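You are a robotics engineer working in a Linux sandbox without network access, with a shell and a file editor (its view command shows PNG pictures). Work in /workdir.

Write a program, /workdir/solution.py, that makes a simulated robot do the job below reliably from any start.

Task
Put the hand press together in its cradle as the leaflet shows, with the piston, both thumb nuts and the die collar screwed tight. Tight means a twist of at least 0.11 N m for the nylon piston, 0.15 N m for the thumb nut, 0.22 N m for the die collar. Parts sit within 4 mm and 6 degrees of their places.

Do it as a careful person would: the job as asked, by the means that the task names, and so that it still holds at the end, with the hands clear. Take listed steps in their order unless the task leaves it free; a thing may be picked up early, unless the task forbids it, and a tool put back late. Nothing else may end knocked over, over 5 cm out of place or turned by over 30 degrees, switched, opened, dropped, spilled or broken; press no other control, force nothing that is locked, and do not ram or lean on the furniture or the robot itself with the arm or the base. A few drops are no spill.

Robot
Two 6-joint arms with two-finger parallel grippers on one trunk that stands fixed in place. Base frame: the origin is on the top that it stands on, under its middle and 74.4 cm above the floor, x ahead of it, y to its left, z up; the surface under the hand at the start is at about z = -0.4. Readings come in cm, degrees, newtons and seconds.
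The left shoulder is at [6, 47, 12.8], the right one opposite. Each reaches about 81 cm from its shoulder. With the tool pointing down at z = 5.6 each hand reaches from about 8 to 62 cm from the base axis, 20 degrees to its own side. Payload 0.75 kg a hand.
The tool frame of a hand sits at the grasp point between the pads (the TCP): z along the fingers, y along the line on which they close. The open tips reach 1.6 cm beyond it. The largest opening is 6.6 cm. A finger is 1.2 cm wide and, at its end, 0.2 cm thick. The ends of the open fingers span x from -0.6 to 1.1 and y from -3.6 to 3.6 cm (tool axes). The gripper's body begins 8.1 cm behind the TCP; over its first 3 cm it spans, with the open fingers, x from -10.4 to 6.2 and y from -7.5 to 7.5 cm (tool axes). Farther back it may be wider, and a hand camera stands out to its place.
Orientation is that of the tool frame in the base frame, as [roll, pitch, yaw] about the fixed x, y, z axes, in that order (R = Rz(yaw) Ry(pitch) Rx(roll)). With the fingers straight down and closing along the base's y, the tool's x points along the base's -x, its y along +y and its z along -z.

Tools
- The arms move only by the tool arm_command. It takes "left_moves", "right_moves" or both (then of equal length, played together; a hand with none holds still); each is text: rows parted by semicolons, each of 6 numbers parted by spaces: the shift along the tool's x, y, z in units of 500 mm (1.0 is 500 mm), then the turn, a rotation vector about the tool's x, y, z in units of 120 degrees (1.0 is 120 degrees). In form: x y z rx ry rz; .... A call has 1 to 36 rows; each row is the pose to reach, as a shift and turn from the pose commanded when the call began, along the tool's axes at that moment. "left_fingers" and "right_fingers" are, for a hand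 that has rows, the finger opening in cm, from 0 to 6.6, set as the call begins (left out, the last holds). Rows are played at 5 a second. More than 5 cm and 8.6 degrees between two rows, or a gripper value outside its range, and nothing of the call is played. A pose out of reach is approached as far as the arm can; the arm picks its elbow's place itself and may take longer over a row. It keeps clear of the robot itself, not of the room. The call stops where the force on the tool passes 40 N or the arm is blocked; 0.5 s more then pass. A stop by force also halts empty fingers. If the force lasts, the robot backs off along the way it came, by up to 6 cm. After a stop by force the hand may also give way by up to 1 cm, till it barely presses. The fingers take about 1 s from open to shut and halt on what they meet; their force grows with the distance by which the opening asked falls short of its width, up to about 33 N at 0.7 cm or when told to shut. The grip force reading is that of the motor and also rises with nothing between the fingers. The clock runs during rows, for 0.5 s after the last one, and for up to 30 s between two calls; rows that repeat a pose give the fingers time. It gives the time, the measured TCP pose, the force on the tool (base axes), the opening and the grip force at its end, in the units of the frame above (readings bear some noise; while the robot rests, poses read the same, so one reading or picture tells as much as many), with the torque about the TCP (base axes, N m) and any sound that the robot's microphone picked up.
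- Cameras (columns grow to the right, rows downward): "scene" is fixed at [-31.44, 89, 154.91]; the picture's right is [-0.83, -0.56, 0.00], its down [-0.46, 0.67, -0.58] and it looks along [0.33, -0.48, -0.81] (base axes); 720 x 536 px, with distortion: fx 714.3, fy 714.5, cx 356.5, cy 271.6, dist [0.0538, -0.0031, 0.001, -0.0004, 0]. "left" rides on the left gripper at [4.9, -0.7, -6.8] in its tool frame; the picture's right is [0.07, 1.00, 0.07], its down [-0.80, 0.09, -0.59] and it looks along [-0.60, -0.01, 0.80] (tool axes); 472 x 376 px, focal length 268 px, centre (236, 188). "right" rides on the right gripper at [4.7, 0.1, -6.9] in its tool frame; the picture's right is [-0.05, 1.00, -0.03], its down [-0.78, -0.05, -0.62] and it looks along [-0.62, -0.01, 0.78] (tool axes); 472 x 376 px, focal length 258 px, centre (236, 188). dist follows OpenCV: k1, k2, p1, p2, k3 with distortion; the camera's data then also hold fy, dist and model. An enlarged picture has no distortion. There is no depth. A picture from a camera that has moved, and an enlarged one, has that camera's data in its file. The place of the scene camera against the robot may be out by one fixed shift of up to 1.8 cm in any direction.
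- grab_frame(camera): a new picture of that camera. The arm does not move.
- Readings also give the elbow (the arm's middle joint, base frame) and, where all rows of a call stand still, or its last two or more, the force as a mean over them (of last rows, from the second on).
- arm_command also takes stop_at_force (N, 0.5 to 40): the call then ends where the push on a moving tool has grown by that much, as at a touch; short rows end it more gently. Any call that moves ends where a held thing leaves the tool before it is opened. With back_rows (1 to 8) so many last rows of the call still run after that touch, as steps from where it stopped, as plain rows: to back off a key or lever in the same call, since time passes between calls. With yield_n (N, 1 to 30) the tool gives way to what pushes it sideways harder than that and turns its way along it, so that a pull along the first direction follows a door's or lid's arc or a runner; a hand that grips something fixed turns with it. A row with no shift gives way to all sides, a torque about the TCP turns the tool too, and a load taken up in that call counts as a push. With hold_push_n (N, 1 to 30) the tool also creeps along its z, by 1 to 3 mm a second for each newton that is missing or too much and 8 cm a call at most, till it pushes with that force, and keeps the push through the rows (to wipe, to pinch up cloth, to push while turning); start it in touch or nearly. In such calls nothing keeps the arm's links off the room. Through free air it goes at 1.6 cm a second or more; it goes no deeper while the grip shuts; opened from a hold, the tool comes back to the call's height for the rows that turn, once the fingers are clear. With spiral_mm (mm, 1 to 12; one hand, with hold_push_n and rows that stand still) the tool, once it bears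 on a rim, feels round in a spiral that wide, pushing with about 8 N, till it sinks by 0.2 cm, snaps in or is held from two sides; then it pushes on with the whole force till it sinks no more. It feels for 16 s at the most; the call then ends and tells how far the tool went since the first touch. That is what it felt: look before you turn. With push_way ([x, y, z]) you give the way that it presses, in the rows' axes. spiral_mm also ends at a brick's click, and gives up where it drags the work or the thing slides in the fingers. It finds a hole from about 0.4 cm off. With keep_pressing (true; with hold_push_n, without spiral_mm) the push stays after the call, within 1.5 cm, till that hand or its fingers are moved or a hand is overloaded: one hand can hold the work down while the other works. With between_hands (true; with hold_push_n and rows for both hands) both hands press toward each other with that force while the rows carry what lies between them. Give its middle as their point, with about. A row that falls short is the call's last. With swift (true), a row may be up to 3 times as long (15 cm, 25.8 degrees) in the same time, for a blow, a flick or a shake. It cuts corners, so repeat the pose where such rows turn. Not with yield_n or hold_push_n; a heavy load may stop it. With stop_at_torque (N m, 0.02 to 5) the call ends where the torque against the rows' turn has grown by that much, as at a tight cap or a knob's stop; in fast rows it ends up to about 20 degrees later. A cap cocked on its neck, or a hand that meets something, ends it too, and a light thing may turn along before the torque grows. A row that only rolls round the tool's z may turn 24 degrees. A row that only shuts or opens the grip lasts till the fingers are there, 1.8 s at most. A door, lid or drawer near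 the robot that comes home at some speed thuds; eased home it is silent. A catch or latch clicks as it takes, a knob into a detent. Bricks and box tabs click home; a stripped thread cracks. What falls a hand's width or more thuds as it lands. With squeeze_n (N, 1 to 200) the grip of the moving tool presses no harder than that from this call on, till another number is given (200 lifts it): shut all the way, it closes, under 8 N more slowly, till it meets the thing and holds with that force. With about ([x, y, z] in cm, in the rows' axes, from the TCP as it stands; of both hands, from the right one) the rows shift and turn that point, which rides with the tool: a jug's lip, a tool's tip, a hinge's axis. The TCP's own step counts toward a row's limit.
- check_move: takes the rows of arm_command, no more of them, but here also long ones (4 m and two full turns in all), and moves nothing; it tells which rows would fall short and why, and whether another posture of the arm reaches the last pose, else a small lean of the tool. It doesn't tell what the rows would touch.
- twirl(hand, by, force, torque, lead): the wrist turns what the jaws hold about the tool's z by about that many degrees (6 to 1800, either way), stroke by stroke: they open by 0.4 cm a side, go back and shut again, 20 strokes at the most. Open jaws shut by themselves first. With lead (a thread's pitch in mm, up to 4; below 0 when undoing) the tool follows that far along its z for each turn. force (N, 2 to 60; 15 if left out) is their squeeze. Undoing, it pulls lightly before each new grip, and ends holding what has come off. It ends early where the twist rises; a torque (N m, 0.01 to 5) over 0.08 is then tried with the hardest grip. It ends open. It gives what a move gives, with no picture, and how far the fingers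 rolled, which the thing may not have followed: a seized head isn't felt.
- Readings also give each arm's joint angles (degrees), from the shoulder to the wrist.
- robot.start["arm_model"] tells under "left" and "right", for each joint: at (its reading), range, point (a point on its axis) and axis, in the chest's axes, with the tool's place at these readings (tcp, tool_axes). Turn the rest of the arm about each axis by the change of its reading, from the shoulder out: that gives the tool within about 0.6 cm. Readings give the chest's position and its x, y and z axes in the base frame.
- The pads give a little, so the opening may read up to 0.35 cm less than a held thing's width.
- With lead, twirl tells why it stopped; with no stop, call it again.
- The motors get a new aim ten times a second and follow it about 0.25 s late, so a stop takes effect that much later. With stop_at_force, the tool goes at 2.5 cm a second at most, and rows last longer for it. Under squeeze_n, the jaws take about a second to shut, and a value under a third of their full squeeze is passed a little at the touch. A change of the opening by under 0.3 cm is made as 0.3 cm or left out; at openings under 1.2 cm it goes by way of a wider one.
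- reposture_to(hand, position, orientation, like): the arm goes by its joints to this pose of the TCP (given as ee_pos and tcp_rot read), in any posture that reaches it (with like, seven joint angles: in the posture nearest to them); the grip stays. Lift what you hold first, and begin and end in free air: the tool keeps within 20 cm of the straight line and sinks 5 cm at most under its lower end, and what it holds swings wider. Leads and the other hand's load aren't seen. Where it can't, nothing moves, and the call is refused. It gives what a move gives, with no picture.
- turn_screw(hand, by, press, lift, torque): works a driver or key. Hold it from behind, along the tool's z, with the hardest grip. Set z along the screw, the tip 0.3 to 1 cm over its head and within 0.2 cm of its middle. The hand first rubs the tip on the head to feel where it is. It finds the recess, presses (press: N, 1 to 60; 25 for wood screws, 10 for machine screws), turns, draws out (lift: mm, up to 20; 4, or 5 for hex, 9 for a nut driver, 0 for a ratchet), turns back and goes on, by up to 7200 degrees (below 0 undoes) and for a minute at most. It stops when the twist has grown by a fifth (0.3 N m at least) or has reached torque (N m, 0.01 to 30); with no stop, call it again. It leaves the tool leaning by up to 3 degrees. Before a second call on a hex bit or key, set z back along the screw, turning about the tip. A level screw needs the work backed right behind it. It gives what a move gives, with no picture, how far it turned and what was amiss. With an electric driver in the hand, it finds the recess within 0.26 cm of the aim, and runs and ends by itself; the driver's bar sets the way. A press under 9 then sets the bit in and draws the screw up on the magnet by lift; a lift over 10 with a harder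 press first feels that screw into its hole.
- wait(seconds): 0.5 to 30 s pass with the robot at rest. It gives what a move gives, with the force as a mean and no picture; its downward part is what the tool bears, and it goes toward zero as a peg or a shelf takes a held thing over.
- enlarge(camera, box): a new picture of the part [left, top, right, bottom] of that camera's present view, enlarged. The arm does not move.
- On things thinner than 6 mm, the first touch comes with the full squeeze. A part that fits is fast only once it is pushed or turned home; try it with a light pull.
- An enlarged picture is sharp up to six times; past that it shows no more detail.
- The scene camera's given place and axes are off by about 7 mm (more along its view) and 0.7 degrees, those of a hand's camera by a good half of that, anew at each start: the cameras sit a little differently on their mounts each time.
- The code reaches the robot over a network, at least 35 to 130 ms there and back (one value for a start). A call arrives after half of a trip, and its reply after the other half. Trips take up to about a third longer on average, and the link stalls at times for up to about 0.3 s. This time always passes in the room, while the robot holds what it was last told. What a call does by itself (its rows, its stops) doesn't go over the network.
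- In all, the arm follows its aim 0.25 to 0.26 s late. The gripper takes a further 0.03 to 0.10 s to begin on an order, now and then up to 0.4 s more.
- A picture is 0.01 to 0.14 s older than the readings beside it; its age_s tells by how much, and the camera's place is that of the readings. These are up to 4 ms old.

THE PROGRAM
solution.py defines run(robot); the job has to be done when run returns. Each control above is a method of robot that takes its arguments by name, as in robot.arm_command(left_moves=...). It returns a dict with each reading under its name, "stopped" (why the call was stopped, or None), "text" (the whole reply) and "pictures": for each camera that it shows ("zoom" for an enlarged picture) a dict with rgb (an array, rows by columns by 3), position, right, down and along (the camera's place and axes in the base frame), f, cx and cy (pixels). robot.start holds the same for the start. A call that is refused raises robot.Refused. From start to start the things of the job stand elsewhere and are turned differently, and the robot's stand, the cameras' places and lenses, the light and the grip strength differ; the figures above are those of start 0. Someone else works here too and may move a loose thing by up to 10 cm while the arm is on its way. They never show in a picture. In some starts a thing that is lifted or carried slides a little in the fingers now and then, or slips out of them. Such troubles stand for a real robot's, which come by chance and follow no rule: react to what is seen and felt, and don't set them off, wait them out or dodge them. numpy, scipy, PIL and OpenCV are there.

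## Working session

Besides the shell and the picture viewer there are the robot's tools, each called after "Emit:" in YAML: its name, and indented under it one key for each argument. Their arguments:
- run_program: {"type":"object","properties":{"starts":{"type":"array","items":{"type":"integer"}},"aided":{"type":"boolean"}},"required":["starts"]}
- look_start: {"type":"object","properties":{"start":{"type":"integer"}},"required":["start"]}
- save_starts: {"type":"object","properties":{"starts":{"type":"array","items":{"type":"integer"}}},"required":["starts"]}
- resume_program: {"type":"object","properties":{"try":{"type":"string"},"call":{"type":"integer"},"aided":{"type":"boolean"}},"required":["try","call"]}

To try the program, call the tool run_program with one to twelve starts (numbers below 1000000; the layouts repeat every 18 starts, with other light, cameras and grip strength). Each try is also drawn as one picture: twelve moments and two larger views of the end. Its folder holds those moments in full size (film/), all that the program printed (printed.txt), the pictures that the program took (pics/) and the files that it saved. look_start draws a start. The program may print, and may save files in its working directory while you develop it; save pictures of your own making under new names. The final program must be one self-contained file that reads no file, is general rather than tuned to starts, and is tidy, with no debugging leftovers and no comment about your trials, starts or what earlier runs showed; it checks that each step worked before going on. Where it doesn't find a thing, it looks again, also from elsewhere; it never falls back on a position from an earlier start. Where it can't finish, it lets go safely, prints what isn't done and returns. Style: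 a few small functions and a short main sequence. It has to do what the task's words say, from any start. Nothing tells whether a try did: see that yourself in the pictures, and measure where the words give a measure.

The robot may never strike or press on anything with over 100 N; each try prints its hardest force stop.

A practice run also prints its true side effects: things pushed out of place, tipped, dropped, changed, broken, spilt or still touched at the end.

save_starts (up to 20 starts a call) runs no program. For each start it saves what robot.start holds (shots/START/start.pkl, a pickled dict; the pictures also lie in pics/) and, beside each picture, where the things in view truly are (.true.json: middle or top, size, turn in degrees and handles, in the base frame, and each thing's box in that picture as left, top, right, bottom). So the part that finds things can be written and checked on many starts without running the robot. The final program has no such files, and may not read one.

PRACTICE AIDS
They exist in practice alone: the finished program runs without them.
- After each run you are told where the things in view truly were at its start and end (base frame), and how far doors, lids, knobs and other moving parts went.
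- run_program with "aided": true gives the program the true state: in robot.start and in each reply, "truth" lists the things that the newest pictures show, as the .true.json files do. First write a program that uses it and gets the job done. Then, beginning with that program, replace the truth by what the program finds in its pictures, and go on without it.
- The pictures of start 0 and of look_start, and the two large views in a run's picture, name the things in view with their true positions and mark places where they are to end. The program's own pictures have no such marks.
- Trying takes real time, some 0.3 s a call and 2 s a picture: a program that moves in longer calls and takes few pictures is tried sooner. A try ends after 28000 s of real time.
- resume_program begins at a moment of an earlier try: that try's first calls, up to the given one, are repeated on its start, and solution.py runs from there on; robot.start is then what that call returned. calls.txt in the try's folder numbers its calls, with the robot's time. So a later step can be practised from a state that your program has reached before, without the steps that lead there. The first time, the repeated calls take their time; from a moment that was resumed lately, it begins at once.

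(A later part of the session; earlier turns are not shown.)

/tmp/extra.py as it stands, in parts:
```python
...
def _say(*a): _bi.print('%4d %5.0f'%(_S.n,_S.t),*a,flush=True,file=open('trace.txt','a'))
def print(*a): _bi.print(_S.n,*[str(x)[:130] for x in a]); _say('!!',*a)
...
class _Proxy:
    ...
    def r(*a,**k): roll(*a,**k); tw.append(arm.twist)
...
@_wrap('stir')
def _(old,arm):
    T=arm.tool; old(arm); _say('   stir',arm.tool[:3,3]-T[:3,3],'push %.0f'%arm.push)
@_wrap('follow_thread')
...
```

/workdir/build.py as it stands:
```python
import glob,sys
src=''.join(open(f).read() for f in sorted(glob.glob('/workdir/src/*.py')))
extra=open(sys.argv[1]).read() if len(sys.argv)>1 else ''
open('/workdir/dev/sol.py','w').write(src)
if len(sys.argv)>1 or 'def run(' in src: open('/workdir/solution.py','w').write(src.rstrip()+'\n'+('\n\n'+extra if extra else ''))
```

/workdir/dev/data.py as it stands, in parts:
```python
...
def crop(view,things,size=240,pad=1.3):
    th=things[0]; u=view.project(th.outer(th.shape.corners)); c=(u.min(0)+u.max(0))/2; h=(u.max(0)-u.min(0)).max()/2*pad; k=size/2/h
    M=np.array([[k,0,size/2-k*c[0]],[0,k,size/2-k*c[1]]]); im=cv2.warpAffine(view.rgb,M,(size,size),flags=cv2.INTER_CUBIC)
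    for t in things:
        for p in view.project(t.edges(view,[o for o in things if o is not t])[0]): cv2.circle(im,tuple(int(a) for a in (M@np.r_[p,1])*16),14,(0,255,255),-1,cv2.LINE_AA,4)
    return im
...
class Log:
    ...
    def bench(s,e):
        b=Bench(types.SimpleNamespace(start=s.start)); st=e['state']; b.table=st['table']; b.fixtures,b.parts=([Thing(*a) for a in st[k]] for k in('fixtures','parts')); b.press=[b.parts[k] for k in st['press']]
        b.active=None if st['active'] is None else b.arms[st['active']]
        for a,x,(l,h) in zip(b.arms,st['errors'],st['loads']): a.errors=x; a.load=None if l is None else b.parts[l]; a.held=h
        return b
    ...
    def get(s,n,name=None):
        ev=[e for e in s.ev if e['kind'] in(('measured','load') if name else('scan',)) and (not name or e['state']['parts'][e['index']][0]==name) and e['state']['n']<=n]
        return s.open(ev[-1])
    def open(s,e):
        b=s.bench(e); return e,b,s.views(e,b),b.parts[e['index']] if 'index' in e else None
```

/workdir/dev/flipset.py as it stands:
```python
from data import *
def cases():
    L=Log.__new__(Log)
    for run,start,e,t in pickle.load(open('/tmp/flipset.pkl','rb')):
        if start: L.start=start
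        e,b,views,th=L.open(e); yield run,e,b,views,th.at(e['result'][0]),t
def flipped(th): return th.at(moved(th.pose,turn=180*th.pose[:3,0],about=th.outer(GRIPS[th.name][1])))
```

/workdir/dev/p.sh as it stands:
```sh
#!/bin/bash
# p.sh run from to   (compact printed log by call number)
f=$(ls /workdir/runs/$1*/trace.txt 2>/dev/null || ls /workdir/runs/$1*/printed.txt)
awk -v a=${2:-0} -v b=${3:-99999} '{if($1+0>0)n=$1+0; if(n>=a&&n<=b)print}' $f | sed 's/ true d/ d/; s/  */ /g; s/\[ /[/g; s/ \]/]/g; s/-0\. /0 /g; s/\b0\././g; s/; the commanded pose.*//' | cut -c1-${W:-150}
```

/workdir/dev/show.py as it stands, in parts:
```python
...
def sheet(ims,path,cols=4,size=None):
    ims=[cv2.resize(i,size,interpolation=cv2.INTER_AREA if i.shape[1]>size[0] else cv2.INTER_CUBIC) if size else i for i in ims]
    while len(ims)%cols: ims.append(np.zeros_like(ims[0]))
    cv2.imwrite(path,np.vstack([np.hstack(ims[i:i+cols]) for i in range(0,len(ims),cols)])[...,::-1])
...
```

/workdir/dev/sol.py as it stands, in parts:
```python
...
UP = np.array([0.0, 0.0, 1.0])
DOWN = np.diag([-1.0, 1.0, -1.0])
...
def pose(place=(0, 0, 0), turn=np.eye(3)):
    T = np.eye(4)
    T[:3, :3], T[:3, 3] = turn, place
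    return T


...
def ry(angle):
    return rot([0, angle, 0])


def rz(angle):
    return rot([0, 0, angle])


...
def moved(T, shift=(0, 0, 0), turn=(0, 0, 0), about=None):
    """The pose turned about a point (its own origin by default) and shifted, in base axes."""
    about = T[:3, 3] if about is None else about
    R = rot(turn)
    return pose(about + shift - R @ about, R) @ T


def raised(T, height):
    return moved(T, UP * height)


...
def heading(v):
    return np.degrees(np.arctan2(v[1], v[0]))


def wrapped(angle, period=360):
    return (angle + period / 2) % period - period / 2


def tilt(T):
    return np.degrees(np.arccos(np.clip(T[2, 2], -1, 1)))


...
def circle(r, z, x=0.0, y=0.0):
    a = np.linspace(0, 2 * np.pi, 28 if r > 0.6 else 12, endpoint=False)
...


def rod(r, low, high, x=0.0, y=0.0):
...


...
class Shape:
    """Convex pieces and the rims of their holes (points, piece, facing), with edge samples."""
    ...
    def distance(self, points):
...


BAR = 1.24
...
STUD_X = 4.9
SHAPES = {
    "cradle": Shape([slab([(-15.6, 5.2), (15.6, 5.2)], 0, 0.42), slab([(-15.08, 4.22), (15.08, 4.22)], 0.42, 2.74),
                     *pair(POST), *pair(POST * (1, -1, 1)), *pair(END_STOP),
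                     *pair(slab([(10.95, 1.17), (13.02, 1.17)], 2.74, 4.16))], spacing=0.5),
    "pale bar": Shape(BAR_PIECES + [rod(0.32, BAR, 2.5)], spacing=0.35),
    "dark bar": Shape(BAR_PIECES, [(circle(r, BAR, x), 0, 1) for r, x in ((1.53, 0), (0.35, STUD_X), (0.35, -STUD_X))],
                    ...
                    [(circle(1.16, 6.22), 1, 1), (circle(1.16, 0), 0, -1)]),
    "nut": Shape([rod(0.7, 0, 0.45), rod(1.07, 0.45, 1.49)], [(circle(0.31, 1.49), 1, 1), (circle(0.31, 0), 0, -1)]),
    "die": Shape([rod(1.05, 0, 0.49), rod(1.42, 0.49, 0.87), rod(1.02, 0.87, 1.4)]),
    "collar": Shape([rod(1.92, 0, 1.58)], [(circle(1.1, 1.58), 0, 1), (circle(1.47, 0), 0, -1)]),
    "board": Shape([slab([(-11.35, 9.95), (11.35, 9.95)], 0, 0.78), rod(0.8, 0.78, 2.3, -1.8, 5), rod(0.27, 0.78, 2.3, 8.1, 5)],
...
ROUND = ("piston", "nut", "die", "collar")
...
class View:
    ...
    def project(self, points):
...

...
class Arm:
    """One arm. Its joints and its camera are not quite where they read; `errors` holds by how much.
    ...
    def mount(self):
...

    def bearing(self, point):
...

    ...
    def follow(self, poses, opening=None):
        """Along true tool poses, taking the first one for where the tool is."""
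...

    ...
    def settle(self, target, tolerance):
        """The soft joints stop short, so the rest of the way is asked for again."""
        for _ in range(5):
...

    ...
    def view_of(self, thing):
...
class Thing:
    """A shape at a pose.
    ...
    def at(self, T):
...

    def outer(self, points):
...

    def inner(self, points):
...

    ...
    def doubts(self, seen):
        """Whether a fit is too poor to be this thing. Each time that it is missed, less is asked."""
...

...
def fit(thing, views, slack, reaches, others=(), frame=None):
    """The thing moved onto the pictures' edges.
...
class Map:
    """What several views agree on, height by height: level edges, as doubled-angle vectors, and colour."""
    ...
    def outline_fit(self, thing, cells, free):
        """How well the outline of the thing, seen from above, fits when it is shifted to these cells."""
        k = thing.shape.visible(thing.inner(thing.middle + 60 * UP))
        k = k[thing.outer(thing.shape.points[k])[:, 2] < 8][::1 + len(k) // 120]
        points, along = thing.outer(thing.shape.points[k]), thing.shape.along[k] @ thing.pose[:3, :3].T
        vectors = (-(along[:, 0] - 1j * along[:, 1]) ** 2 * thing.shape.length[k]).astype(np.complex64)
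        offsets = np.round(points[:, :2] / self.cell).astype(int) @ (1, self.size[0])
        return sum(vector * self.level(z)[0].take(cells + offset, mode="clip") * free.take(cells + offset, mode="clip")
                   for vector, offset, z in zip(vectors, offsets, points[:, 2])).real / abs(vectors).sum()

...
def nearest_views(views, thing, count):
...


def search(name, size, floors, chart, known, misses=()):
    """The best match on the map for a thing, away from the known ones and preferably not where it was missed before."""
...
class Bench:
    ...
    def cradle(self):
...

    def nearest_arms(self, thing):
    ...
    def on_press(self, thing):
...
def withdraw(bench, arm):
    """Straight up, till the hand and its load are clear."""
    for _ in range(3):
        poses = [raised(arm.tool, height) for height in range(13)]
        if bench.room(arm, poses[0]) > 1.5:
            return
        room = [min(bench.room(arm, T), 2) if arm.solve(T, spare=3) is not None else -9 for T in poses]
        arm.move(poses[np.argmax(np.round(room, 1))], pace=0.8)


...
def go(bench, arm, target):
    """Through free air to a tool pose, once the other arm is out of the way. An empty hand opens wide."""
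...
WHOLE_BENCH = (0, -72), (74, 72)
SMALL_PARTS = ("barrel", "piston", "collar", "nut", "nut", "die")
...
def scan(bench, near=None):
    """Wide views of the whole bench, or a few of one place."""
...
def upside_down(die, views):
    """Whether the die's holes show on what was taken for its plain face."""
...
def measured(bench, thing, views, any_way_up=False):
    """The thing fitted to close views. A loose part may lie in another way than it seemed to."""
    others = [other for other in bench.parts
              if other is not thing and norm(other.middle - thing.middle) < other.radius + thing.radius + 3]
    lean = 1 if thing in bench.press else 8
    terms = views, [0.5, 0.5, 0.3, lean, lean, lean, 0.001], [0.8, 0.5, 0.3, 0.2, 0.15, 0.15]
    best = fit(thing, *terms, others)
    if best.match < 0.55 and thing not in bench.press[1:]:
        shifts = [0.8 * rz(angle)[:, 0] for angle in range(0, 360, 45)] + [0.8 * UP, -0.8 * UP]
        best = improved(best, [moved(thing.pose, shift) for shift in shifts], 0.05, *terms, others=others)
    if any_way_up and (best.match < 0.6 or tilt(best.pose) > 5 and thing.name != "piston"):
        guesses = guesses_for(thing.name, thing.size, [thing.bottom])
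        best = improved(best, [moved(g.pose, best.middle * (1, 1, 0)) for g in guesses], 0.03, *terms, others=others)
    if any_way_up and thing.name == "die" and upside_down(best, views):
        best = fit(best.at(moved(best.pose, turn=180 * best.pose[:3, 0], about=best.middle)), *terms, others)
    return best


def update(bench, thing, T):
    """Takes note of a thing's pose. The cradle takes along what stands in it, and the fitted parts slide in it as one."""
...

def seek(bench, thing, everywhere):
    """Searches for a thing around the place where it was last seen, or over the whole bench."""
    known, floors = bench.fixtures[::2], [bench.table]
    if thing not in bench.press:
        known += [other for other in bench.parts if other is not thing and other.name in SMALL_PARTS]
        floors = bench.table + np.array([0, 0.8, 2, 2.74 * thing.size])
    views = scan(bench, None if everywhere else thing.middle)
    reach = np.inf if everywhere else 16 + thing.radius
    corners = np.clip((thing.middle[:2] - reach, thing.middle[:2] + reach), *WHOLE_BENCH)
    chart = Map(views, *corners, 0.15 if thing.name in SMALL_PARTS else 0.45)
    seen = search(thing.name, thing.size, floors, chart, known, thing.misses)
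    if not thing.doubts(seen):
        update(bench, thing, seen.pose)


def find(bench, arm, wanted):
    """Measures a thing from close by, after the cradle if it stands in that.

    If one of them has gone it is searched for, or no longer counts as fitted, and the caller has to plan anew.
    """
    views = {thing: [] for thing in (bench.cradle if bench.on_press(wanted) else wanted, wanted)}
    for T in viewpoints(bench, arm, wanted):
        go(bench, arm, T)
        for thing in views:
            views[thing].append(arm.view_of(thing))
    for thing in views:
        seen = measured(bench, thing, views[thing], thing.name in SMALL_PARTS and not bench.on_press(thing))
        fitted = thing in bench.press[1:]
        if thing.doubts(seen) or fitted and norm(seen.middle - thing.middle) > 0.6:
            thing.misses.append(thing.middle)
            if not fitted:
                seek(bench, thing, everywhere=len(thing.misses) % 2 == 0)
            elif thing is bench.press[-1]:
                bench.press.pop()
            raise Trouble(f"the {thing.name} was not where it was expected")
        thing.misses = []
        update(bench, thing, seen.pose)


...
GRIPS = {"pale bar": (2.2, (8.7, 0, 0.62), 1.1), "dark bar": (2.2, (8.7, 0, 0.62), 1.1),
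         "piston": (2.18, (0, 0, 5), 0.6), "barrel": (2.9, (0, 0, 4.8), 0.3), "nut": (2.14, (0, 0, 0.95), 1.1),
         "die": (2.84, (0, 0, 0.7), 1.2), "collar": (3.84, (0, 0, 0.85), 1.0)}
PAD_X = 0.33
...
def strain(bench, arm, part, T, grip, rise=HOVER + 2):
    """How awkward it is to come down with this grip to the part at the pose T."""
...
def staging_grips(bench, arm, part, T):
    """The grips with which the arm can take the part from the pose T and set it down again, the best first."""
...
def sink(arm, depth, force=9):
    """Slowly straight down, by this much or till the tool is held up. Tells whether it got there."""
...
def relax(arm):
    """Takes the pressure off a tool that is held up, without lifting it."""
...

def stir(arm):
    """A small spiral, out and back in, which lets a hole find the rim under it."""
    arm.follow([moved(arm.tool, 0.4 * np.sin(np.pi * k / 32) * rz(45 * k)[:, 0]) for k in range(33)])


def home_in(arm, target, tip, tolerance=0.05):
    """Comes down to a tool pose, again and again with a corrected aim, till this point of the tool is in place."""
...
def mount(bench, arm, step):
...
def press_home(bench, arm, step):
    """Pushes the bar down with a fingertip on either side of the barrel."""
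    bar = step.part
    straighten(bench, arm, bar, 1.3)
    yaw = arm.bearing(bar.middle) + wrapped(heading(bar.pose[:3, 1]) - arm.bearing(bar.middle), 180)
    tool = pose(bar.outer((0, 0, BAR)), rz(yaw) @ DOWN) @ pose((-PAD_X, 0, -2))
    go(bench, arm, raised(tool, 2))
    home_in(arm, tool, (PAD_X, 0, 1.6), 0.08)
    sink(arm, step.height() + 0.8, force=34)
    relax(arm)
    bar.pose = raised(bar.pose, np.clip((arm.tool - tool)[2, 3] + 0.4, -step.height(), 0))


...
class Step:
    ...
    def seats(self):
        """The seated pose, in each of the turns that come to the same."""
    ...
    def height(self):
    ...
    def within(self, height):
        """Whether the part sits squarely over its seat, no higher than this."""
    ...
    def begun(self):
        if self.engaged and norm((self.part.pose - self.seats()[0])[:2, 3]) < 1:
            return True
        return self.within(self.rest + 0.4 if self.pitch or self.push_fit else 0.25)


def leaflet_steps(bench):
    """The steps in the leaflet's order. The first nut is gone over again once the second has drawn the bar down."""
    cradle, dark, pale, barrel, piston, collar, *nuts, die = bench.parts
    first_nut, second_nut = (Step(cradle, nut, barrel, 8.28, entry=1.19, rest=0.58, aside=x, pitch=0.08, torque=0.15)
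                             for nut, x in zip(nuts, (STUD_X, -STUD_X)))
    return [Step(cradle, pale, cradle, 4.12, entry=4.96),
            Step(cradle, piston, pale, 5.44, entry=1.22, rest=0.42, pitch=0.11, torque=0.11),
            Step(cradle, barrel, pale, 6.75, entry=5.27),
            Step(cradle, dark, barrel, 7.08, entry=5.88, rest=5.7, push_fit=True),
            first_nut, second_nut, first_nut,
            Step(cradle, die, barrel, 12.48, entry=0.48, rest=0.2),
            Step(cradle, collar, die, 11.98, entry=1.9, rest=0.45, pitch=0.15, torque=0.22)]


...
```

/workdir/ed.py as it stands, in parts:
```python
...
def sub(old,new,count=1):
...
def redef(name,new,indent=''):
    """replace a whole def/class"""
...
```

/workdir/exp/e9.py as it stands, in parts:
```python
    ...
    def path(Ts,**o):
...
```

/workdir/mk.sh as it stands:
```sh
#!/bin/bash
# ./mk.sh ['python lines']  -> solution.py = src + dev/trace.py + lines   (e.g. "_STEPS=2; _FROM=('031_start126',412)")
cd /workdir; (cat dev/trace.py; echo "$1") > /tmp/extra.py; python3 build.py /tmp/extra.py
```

View /tmp/a.png

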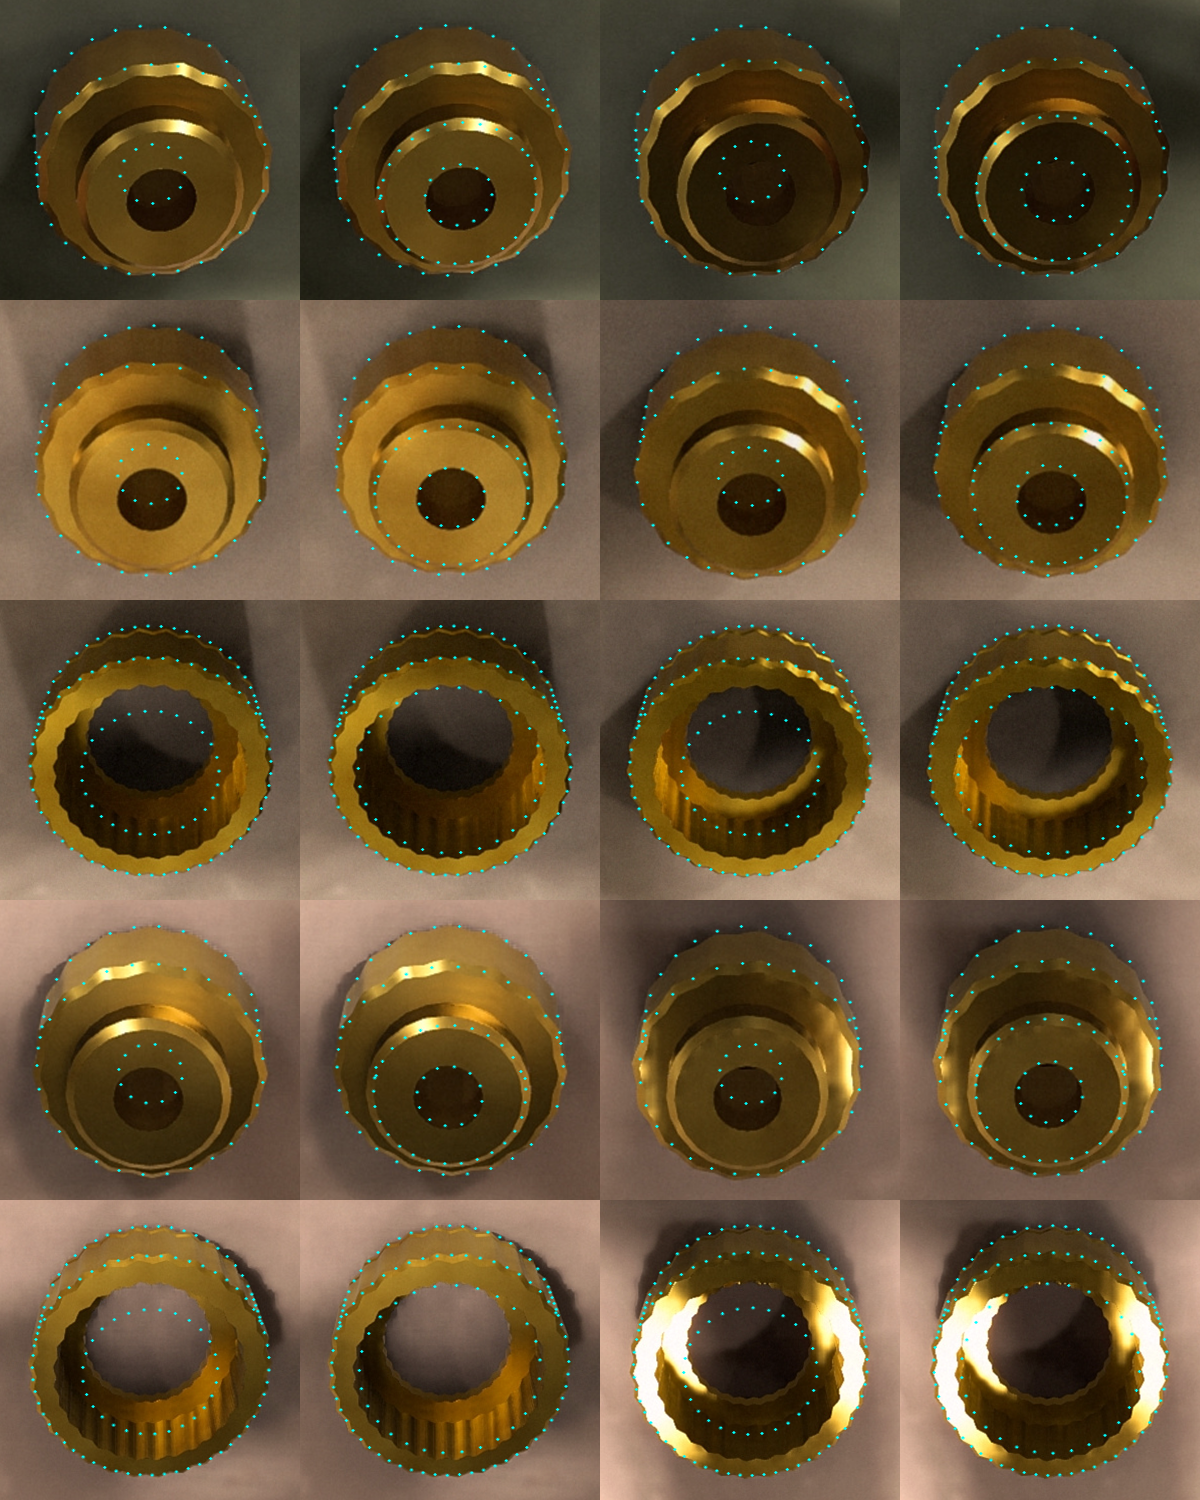

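```bash
cd /workdir/dev; cat > /tmp/v.py <<'E'
import sys; sys.path.insert(0,'/workdir/dev')
from flipset import *
C=[c for c in cases() if c[5]>=90]
def score(name,shape):
    SHAPES[name]=shape; o={}
    for run,e,b,views,th,t in C:
        if th.name==name:
            x=th if (tilt(th.pose)>100)==(t>100) else flipped(th)
            o.setdefault(t>100,[]).append(fit(x.at(x.pose),views,[0.5,0.5,0.3,8,8,8,0.001],[0.3,0.2,0.15,0.15]).match)
    return '%.3f/%.3f'%(np.mean(o[True]),np.mean(o[False]))
for r in(1.47,1.5,1.53,1.56,1.59): print('collar',r,score('collar',Shape([rod(1.92,0,1.58)],[(circle(1.1,1.58),0,1),(circle(r,0),0,-1)])))
for r in(.67,.7,.73,.76,.78): print('nut',r,[score('nut',Shape([rod(r,z,0.45),rod(1.07,0.45,1.49)],[(circle(0.31,1.49),1,1),(circle(0.31,z2),0,-1)])) for z,z2 in((0,0),(.06,0),(-.05,-.05))])
E
python3 /tmp/v.py
```

```text
collar 1.47 0.564/0.593
collar 1.5 0.593/0.604
collar 1.53 0.621/0.615
collar 1.56 0.627/0.617
collar 1.59 0.585/0.605
nut 0.67 ['0.638/0.527', '0.598/0.484', '0.673/0.477']
nut 0.7 ['0.630/0.529', '0.610/0.497', '0.648/0.476']
nut 0.73 ['0.662/0.511', '0.670/0.508', '0.657/0.464']
nut 0.76 ['0.677/0.507', '0.665/0.520', '0.680/0.468']
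nut 0.78 ['0.629/0.492', '0.635/0.518', '0.640/0.457']
```

```bash
cd /workdir; python3 - <<'E'
import sys; sys.path.insert(0,'/workdir')
from ed import *
sub("rod(0.7, 0, 0.45)","rod(0.75, 0, 0.45)"); sub("circle(1.47, 0)","circle(1.55, 0)")
E
python3 build.py; cd dev; cat > /tmp/v.py <<'E'
import sys; sys.path.insert(0,'/workdir/dev')
from flipset import *
R={}
for run,e,b,views,th,t in cases():
    terms=views,[0.5,0.5,0.3,8,8,8,0.001],[0.8,0.5,0.3,0.2,0.15,0.15]
    up,dn=sorted((fit(x,*terms) for x in(th,flipped(th))),key=lambda x:tilt(x.pose) if t!=90 else -x.match)
    R.setdefault((th.name,round(t/90)),[]).append((round(dn.match-up.match,2),round(up.match,2)))
for k,v in R.items(): print(k,' '.join('%+.2f/%.2f'%x for x in sorted(v)[-14:]))
E
python3 /tmp/v.py
```

```text
('nut', 0) -0.15/0.61 -0.15/0.63 -0.15/0.64 -0.14/0.59 -0.14/0.68 -0.14/0.68 -0.13/0.61 -0.13/0.64 -0.13/0.67 -0.12/0.59 -0.12/0.64 -0.12/0.65 -0.11/0.55 -0.10/0.62
('nut', 2) +0.04/0.60 +0.05/0.59 +0.06/0.61 +0.07/0.61 +0.07/0.61 +0.07/0.62 +0.08/0.58 +0.08/0.59 +0.09/0.62 +0.09/0.64 +0.10/0.62
('nut', 1) -0.29/0.64 -0.28/0.65 -0.27/0.60 -0.27/0.67 -0.20/0.64 -0.20/0.66 -0.17/0.67 -0.16/0.62 -0.16/0.64 -0.15/0.61 -0.13/0.56 -0.12/0.61
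('collar', 0) -0.14/0.61 -0.14/0.61 -0.14/0.64 -0.14/0.65 -0.13/0.63 -0.12/0.59 -0.12/0.60 -0.12/0.60 -0.12/0.64 -0.12/0.65 -0.11/0.62 -0.11/0.64 -0.11/0.69 -0.09/0.57
('collar', 1) -0.20/0.72 -0.17/0.64 -0.16/0.67 -0.16/0.71 -0.15/0.64 -0.15/0.70 -0.12/0.63 -0.12/0.66 -0.12/0.68 -0.12/0.69 -0.12/0.71
('collar', 2) +0.05/0.54 +0.05/0.55 +0.06/0.61 +0.07/0.55 +0.07/0.56 +0.07/0.56 +0.07/0.62 +0.08/0.53 +0.08/0.54 +0.08/0.55 +0.08/0.57 +0.14/0.56
```

```bash
cd /workdir; python3 - <<'E'
import sys; sys.path.insert(0,'/workdir')
from ed import *
sub('''    if any_way_up and thing.name == "die" and upside_down(best, views):
        best = fit(best.at(moved(best.pose, turn=180 * best.pose[:3, 0], about=best.middle)), *terms, others)
    return best''','''    if any_way_up and thing.name in ("nut", "collar", "die"):
        waist = best.outer(GRIPS[thing.name][1])
        flipped = fit(best.at(moved(best.pose, turn=180 * best.pose[:3, 0], about=waist)), *terms, others)
        if upside_down(best, views) if thing.name == "die" else flipped.match > best.match:
            return flipped
    return best''')
sub("entry=1.19, rest=0.58","entry=1.19, rest=0.42")
sub("self.within(self.rest + 0.4 if","self.within(self.rest + 0.5 if")
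sub("[:, 2] < 8][::1 + len(k) // 120]","[:, 2] < thing.bottom + 8.4][::1 + len(k) // 120]")
sub('''        known += [other for other in bench.parts if other is not thing and other.name in SMALL_PARTS]
        floors = bench.table + np.array([0, 0.8, 2, 2.74 * thing.size])
''','''        known += [part for part in bench.parts
                  if part is not thing and part.name in (ROUND if part in bench.press else SMALL_PARTS)]
        floors = [bench.table + height for height in (0, 0.8, 2, 2.74 * thing.size)]
        floors += [bar.outer(UP * BAR)[2] for bar in bench.press if "bar" in bar.name.split()][-1:]
''')
E
python3 build.py; cd dev; cat > t_seek.py <<'E'
from data import *
import sol
L=Log(sys.argv[1]); k=int(sys.argv[2]); ims=[]
for n in map(int,sys.argv[3:]):
    e,b,views,_=L.get(n); th=b.parts[k]; sol.scan=lambda *a:views; old=th.middle; S=sol.search; r=[]
    sol.search=lambda *a:r.append(S(*a)) or r[-1]
    t=time.time(); seek(b,th,len(views)>10); sol.search=S; print(n,th.name,old,'->',r[0].middle,'tilt %.0f m%.2f'%(tilt(r[0].pose),r[0].match),'%.0fs'%(time.time()-t),flush=True)
    ims+=[crop(v,[r[0]],250,3) for v in nearest_views(views,r[0],5)]
sheet(ims,'/tmp/a.png',5)
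E
python3 t_seek.py 048_start283 7 1521 1699 1948
```

```text
1521 nut [35.87  7.52  9.49] -> [36.66  6.37  9.11] tilt 87 m0.52 19s
1699 nut [35.86  7.52  9.44] -> [49.58 52.45  1.17] tilt 67 m0.41 35s
1948 nut [31.3  29.38  1.14] -> [38.38 14.26  3.34] tilt 22 m0.37 25s
```

View /tmp/a.png

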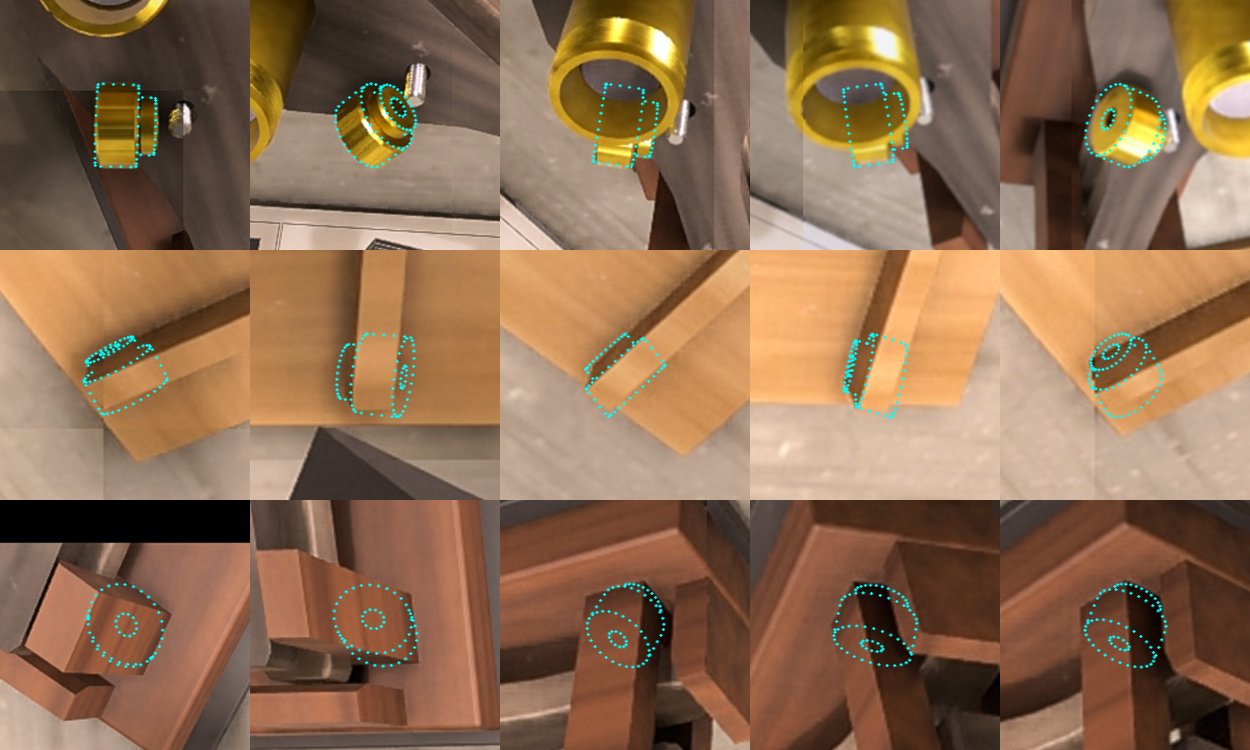

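```bash
cd /workdir; python3 - <<'E'
import sys; sys.path.insert(0,'/workdir')
from ed import *
redef('seek','''
def seek(bench, thing, everywhere):
    """Searches for a thing around the place where it was last seen or over the whole bench, and on top of the press."""
    def around(place, reach, floors):
        corners = np.clip((place[:2] - reach, place[:2] + reach), *WHOLE_BENCH)
        chart = Map(views, *corners, 0.15 if thing.name in SMALL_PARTS else 0.45)
        return search(thing.name, thing.size, floors, chart, known, thing.misses)

    known, heights = bench.fixtures[::2], [0]
    if thing not in bench.press:
        known += [part for part in bench.parts
                  if part is not thing and part.name in (ROUND if part in bench.press else SMALL_PARTS)]
        heights += [0.8, 2, 2.74 * thing.size]
    views = scan(bench, None if everywhere else thing.middle)
    seen = around(thing.middle, np.inf if everywhere else 16 + thing.radius, bench.table + np.array(heights))
    tops = [part.outer(UP * BAR) for part in bench.press if part.name.endswith("bar")]
    if tops and seen.match < 0.55:
        seen = max(seen, around(tops[-1], 13, tops[-1][2:]), key=lambda found: found.match)
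    if not thing.doubts(seen):
        update(bench, thing, seen.pose)
''')
sub('''        fitted = thing in bench.press[1:]
        if thing.doubts(seen) or fitted and norm(seen.middle - thing.middle) > 0.6:''','''        fitted, buried = thing in bench.press[1:], bench.cradle.shape.distance(bench.cradle.inner(seen.middle)) < 0
        if thing.doubts(seen) or buried or fitted and norm(seen.middle - thing.middle) > 0.6:''')
E
python3 build.py; cd dev; sed -i 's/r\[0\]/max(r,key=lambda x:x.match)/g' t_seek.py; python3 t_seek.py 048_start283 7 1521 1699; cat > t_283.py <<'E'
from data import *
L=Log('048_start283'); e,b,views,_=L.get(1521); Arm.allows=lambda s,T:True; import sol; sol.scan=lambda *a:views
th=b.parts[7]; seek(b,th,False); print(b.on_press(th),b.cradle.inner(th.middle))
for arm in b.nearest_arms(th):
    print(arm.side,[('%.0f'%(180-tilt(g)),'%.1f'%strain(b,arm,th,th.pose,g)) for g in itertools.islice(staging_grips(b,arm,th,th.pose),6)])
E
python3 t_283.py; ls ../exp; sed -n 975,977p ../runs/048_start279/calls.txt | cut -c1-200
```

```text
1521 nut [35.87  7.52  9.49] -> [36.66  6.36  9.1 ] tilt 87 m0.52 29s
1699 nut [35.86  7.52  9.44] -> [36.61  6.39  9.12] tilt 88 m0.63 36s
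True [ 4.36 -1.42  9.21]
left [('90', '3.0'), ('90', '3.1')]
right [('35', '8.4'), ('45', '8.3'), ('20', '10.3'), ('35', '9.0'), ('20', '10.9'), ('45', '8.9')]
e1.py
e10.py
e11.py
e12.py
e13.py
e14.py
e15.py
e16.py
e17.py
e18.py
e19.py
e2.py
e20.py
e3.py
e4.py
e5.py
e6.py
e7.py
e8.py
e9.py
flip.py
flip2.py
p3.py
probe_body.py
probe_body2.py
975 1209.4 s enlarge
976 1215.3 s arm_command
977 1217.1 s arm_command
```

```bash
cd /workdir; cat > exp/jam.py <<'E'
def _holes(bench,arm,bar,tag):
    ims=[]
    for x in (-STUD_X,STUD_X):
        p=bar.outer((x,0,BAR)); R=rz(arm.bearing(p))@ry(15)@DOWN
        T=pose(p+UP*14-R@arm.mount[:3,3],R)
        go(bench,arm,T); arm.settle(T,.2)
        t=Thing('nut',pose(p-UP*.15),.2); v=arm.view_of(t); ims.append(v.rgb); _bi.print('eye',bar.inner(v.eye)-(x,0,0),'pix x/y',v.project(bar.outer([(x+1,0,BAR),(x,1,BAR)]))-v.project(p))
    cv2.imwrite(f'holes_{tag}.png',np.hstack(ims)[...,::-1])
def _show(bench,arm,step,tag):
    find(bench,arm,step.part); T=inv(step.seats()[0])@step.part.pose; print(tag,T[:3,3],'tilt %.1f yaw %.1f'%(tilt(T),wrapped(heading(T[:3,0]),180))); return T[2,3]
def _over(bench,arm,bar):
    yaw = arm.bearing(bar.middle) + wrapped(heading(bar.pose[:3, 1]) - arm.bearing(bar.middle), 180)
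    tool = pose(bar.outer((0, 0, BAR)), rz(yaw) @ DOWN) @ pose((-PAD_X, 0, -2))
    go(bench, arm, raised(tool, 2)); home_in(arm, tool, (PAD_X, 0, 1.6), 0.08); return tool
def _at(arm,tag): print(tag,arm.tool[:3,3],'push %.0f'%arm.push,'lean %.1f'%(180-tilt(arm.tool)))
def assemble(bench,troubles):
    step=leaflet_steps(bench)[3]; bar=step.part; arm=bench.active
    if _V=='stir':
        _holes(bench,arm,bar,'a'); _over(bench,arm,bar)
        for force,amp in ((16,.4),(16,.8),(26,.8),(26,1.3)):
            sink(arm,2.5,force); _at(arm,'before'); z=arm.tool[2,3]
            arm.follow([moved(arm.tool, amp * np.sin(np.pi * k / 32) * rz(45 * k)[:, 0]) for k in range(33)]); _at(arm,f'stir {force} {amp}')
            sink(arm,2.5,28); _at(arm,'after')
            if arm.tool[2,3]<z-.8: break
            relax(arm)
        relax(arm); bar.pose=raised(bar.pose,min(0,arm.tool[2,3]-z))
    _show(bench,arm,step,'end')
E
./mk.sh "$(cat exp/jam.py)
_V='stir'; _FROM=('048_start279',975)"
```

```text
(no output)
```

Emit:
resume_program:
  try: "048_start279"
  call: 975
  aided: true

```text
start 279: the program ran to its end; ended at 1369 s after 124 calls; force stops 0; side effects: none; picture: runs/049_start279/film.png
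truly, at the start (base frame, cm): pale press bar middle [23.4, 40.1, 2.5], turned 99.0 degrees; brass barrel middle [38.7, -32.4, 3.1], turned 172.0 degrees; dark press bar middle [31.7, 39.4, 1.9], turned 103.0 degrees; steel die middle [24.2, -22.4, 0.7], turned 66.0 degrees; nylon piston middle [29.6, -39.5, 1.4], turned 18.0 degrees; thumb nut middle [17.3, -22.5, 0.0], turned 92.0 degrees; thumb nut middle [36.7, -38.0, 0.7], turned 140.0 degrees; die collar middle [39.0, -24.8, 0.8], turned 35.0 degrees; ribbed bar board middle [28.5, 39.9, 0.2], turned -92.0 degrees; press cradle middle [23.3, 3.6, 3.8], turned -93.0 degrees; hand press leaflet middle [56.2, 1.4, 12.5], turned -99.0 degrees; brass parts board middle [29.7, -29.3, 0.3], turned -94.0 degrees
truly, at the end (base frame, cm): pale press bar middle [23.3, 3.6, 4.7], turned -93.0 degrees; brass barrel middle [23.3, 3.7, 9.2], turned 86.0 degrees; dark press bar middle [23.3, 3.7, 7.3], turned 86.0 degrees; steel die middle [24.2, -22.4, 0.7], turned 66.0 degrees; nylon piston middle [23.3, 3.6, 8.1], turned -122.0 degrees; thumb nut middle [17.3, -22.5, 0.0], turned 92.0 degrees; thumb nut middle [36.7, -38.0, 0.7], turned 140.0 degrees; die collar middle [39.0, -24.8, 0.8], turned 35.0 degrees; ribbed bar board middle [28.5, 39.9, 0.2], turned -92.0 degrees; brass parts board middle [29.7, -29.3, 0.4], turned -94.0 degrees
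eye [ 2.89  0.16 15.48] pix x/y [[  39.47  -96.23]
 [-100.21  -40.99]]
eye [-0.34  0.23 14.87] pix x/y [[  53.12 -104.44]
 [-103.17  -57.7 ]]
999 before [23.51  3.85 11.4 ] push 18 lean 1.9
1000 stir 16 0.4 [23.55  3.84 11.38] push 15 lean 1.9
1005 after [23.56  3.81 11.34] push 30 lean 2.4
1014 before [23.53  3.83 11.37] push 17 lean 1.7
1015 stir 16 0.8 [23.56  3.82 11.36] push 12 lean 2.0
1020 after [23.62  3.74 11.35] push 30 lean 2.5
1035 before [23.56  3.73 11.33] push 26 lean 2.4
1036 stir 26 0.8 [23.62  3.72 11.26] push 22 lean 2.8
1039 after [23.63  3.67 11.23] push 34 lean 3.1
1054 before [23.6   3.65 11.29] push 27 lean 2.6
1055 stir 26 1.3 [23.51  3.84  9.79] push 13 lean 1.1
1064 after [23.5   3.67  9.42] push 29 lean 2.3
1097 end [-0.08 -0.06  0.2 ] tilt 1.9 yaw -0.1
1097 The press is put together.
1099 end real 1378 cpu 4 rss 204
```

View /workdir/runs/049_start279/holes_a.png

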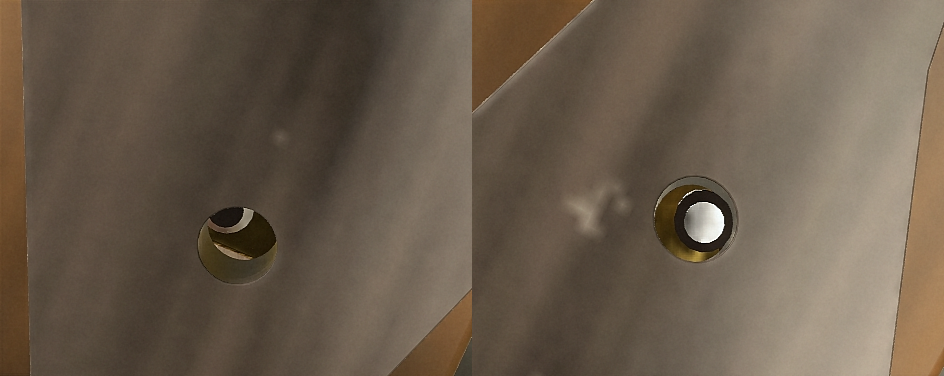

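```bash
cd /workdir; python3 - <<'E'
s=open('exp/jam.py').read()
s=s.replace("_holes(bench,arm,bar,'a'); ","").replace("((16,.4),(16,.8),(26,.8),(26,1.3))","_P")
open('exp/jam.py','w').write(s)
E
./mk.sh "$(cat exp/jam.py)
_V='stir'; _P=((22,1.3),(22,1.3),(22,1.8)); _FROM=('048_start279',975)"
```

```text
(no output)
```

Emit:
resume_program:
  try: "048_start279"
  call: 975
  aided: true

```text
start 279: the program ran to its end; ended at 1316 s after 84 calls; force stops 0; side effects: none; picture: runs/050_start279/film.png
truly, at the start (base frame, cm): pale press bar middle [23.4, 40.1, 2.5], turned 99.0 degrees; brass barrel middle [38.7, -32.4, 3.1], turned 172.0 degrees; dark press bar middle [31.7, 39.4, 1.9], turned 103.0 degrees; steel die middle [24.2, -22.4, 0.7], turned 66.0 degrees; nylon piston middle [29.6, -39.5, 1.4], turned 18.0 degrees; thumb nut middle [17.3, -22.5, 0.0], turned 92.0 degrees; thumb nut middle [36.7, -38.0, 0.7], turned 140.0 degrees; die collar middle [39.0, -24.8, 0.8], turned 35.0 degrees; ribbed bar board middle [28.5, 39.9, 0.2], turned -92.0 degrees; press cradle middle [23.3, 3.6, 3.8], turned -93.0 degrees; hand press leaflet middle [56.2, 1.4, 12.5], turned -99.0 degrees; brass parts board middle [29.7, -29.3, 0.3], turned -94.0 degrees
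truly, at the end (base frame, cm): pale press bar middle [23.3, 3.6, 4.7], turned -93.0 degrees; brass barrel middle [23.3, 3.6, 9.2], turned 87.0 degrees; dark press bar middle [23.3, 3.6, 7.2], turned 86.0 degrees; steel die middle [24.2, -22.4, 0.7], turned 66.0 degrees; nylon piston middle [23.3, 3.6, 8.1], turned -122.0 degrees; thumb nut middle [17.3, -22.5, 0.0], turned 92.0 degrees; thumb nut middle [36.7, -38.0, 0.7], turned 140.0 degrees; die collar middle [39.0, -24.8, 0.8], turned 35.0 degrees; ribbed bar board middle [28.5, 39.9, 0.2], turned -92.0 degrees; brass parts board middle [29.7, -29.3, 0.4], turned -94.0 degrees
991 before [23.5   3.8  11.35] push 24 lean 2.0
992 stir 22 1.3 [23.57  3.59 11.31] push 20 lean 2.4
996 after [23.65  3.51 11.26] push 31 lean 3.0
1012 before [23.57  3.57 11.29] push 22 lean 2.4
1013 stir 22 1.3 [23.44  3.99  9.95] push 8 lean 0.6
1024 after [23.49  3.64  9.39] push 32 lean 2.2
1057 end [-0.21 -0.04  0.18] tilt 1.6 yaw -0.1
1057 The press is put together.
1059 end real 191 cpu 3 rss 204
```

```bash
cd /workdir; python3 - <<'E'
import sys; sys.path.insert(0,'/workdir')
from ed import *
sub('''def stir(arm):
    """A small spiral, out and back in, which lets a hole find the rim under it."""
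    arm.follow([moved(arm.tool, 0.4 * np.sin''','''def stir(arm, radius=0.4):
    """A small spiral, out and back in, which lets a hole find the rim under it."""
    arm.follow([moved(arm.tool, radius * np.sin''')
sub('''    """Pushes the bar down with a fingertip on either side of the barrel."""''','''    """Pushes the bar down with a fingertip on either side of the barrel, after working it free if it is caught on a stud."""''')
sub('''    sink(arm, step.height() + 0.8, force=34)
''','''    for _ in range(3):
        if 1 < step.height() < 3.5 and not sink(arm, (arm.tool - tool)[2, 3] + 1.2, force=22):
            stir(arm, 1.3)
    sink(arm, (arm.tool - tool)[2, 3] + step.height() + 0.8, force=34)
''')
sub('''def _(old,arm):
    T=arm.tool; old(arm); _say('   stir\'''','''def _(old,arm,*a):
    T=arm.tool; old(arm,*a); _say('   stir\'''')
E
./mk.sh "_STEPS=1; _FROM=('048_start279',975)"
```

```text
(no output)
```

Emit:
resume_program:
  try: "048_start279"
  call: 975
  aided: true

```text
start 279: the program ran to its end; ended at 1353 s after 147 calls; force stops 0; side effects: none; picture: runs/051_start279/film.png
truly, at the start (base frame, cm): pale press bar middle [23.4, 40.1, 2.5], turned 99.0 degrees; brass barrel middle [38.7, -32.4, 3.1], turned 172.0 degrees; dark press bar middle [31.7, 39.4, 1.9], turned 103.0 degrees; steel die middle [24.2, -22.4, 0.7], turned 66.0 degrees; nylon piston middle [29.6, -39.5, 1.4], turned 18.0 degrees; thumb nut middle [17.3, -22.5, 0.0], turned 92.0 degrees; thumb nut middle [36.7, -38.0, 0.7], turned 140.0 degrees; die collar middle [39.0, -24.8, 0.8], turned 35.0 degrees; ribbed bar board middle [28.5, 39.9, 0.2], turned -92.0 degrees; press cradle middle [23.3, 3.6, 3.8], turned -93.0 degrees; hand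 press leaflet middle [56.2, 1.4, 12.5], turned -99.0 degrees; brass parts board middle [29.7, -29.3, 0.3], turned -94.0 degrees
truly, at the end (base frame, cm): pale press bar middle [23.3, 3.6, 4.7], turned -93.0 degrees; brass barrel middle [23.3, 3.5, 9.2], turned 86.0 degrees; dark press bar middle [23.3, 3.5, 7.1], turned 87.0 degrees; steel die middle [24.2, -22.4, 0.7], turned 66.0 degrees; nylon piston middle [23.3, 3.6, 8.1], turned -122.0 degrees; thumb nut middle [17.3, -22.5, 0.0], turned 92.0 degrees; thumb nut middle [36.7, -38.0, 0.7], turned 140.0 degrees; die collar middle [39.0, -24.8, 0.8], turned 35.0 degrees; press cradle middle [23.3, 3.6, 3.8], turned -93.0 degrees; brass parts board middle [29.7, -29.3, 0.4], turned -94.0 degrees; hand press leaflet middle [56.2, 1.4, 12.5], turned -99.0 degrees; ribbed bar board middle [28.5, 39.9, 0.2], turned -92.0 degrees
1122 DEV ABORT
1122 end real 259 cpu 4 rss 204
```

```bash
cd /workdir; dev/p.sh 051_start279 | grep -v "see . cradle"; echo; dev/p.sh 048_start270 515 580
```

```text
 976 0 ===== dark bar real 1
 976 0 attempt
1003 1218 see l dark bar 3 m0.74 at [23.17 3.67 9.19] moved [.06 -.3 -.16] tilt 4.0 d[-.2 .2 -.] tilt 4 yaw 87.0
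1003 1218 begun dark bar [-.3 -.17 2.1] tilt 4.0 yaw .8
1003 1218 straighten dark bar -.8 -> -.8
1009 1240 home 3 [.08 .02 -.01] [. .1 .] elbow 78
1018 1249 sink 1.19 False [.04 -.17 -.41] push 23
1019 1256 stir [.16 -.16 -.07] push 21
1020 1257 sink .70 False [.01 -.02 -.01] push 25
1021 1264 stir [-.01 .04 -1.23] push 10
1021 1264 sink -.54 True [. . .] push 10
1034 1278 sink 1.17 False [.04 -.11 -.64] push 34
1067 1296 see l dark bar 3 m0.80 at [23.01 3.9 7.24] moved [-.15 .25 .06] tilt 1.8 d[-.3 .1 .] tilt 2 yaw 87.0
1067 1296 begun dark bar [-.03 -.01 .19] tilt 1.8 yaw -.0
1067 1296 straighten dark bar .0 -> .0
1074 1318 home 2 [-.04 .06 -.36] [.7 .3 .3] elbow 81
1088 1332 sink .63 False [.04 -.24 -.21] push 36
1122 1352 see l dark bar 3 m0.78 at [23.01 3.65 7.14] moved [-.02 -.27 .02] tilt .7 d[-.3 .2 .] tilt 1 yaw 87.0
1122 1352 finish dark bar True [-.29 -.01 .06] tilt .7 yaw .0
1122 1352 !! DEV ABORT
1122 1352 !! end real 259 cpu 4 rss 204

 528 654 see r cradle 3 m0.78 at [28.56 -1.7 4.21] moved [.01 -.03 .01] tilt .4 d[0 0 .1] tilt 0 yaw -90.0
 528 654 see r pale bar 3 m0.86 at [28.55 -1.77 5.03] moved [-.07 .04 .02] tilt .6 d[-.1 -.1 .] tilt 0 yaw 90.0
 534 664 see r barrel 3 m0.79 at [43.94 -22.46 3.33] moved [0 .04 .06] tilt 13.3 d[-.1 -.1 .1] tilt 14 yaw -86.0
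 534 664 pick right barrel lean 0 strain 1.1
 541 692 home 2 [.06 .06 -.1] [. .2 .1] elbow 72
 542 692 see r barrel 1 m0.86 at [43.98 -22.48 3.37] moved [.04 -.02 .03] tilt 14.1 d[-.1 -.1 .2] tilt 14 yaw -86.0
 544 694 sink 2.70 False [.32 -.11 -.09] push 10
 544 694 !! barrel: the fingers did not get round the barrel
 544 694 attempt
 572 706 see r cradle 3 m0.78 at [28.56 -1.66 4.25] moved [0 .05 .04] tilt .5 d[0 . .1] tilt 0 yaw -90.0
 572 706 see r pale bar 3 m0.86 at [28.54 -1.76 5.07] moved [0 -.03 -.] tilt .8 d[-.1 -.1 .1] tilt 0 yaw 90.0
 579 717 see r barrel 3 m0.74 at [44.21 -22.19 3.34] moved [.27 .27 .01] tilt 11.8 d[-.1 -.1 .2] tilt 12 yaw -85.0
 579 717 pick right barrel lean 0 strain 1.0
```

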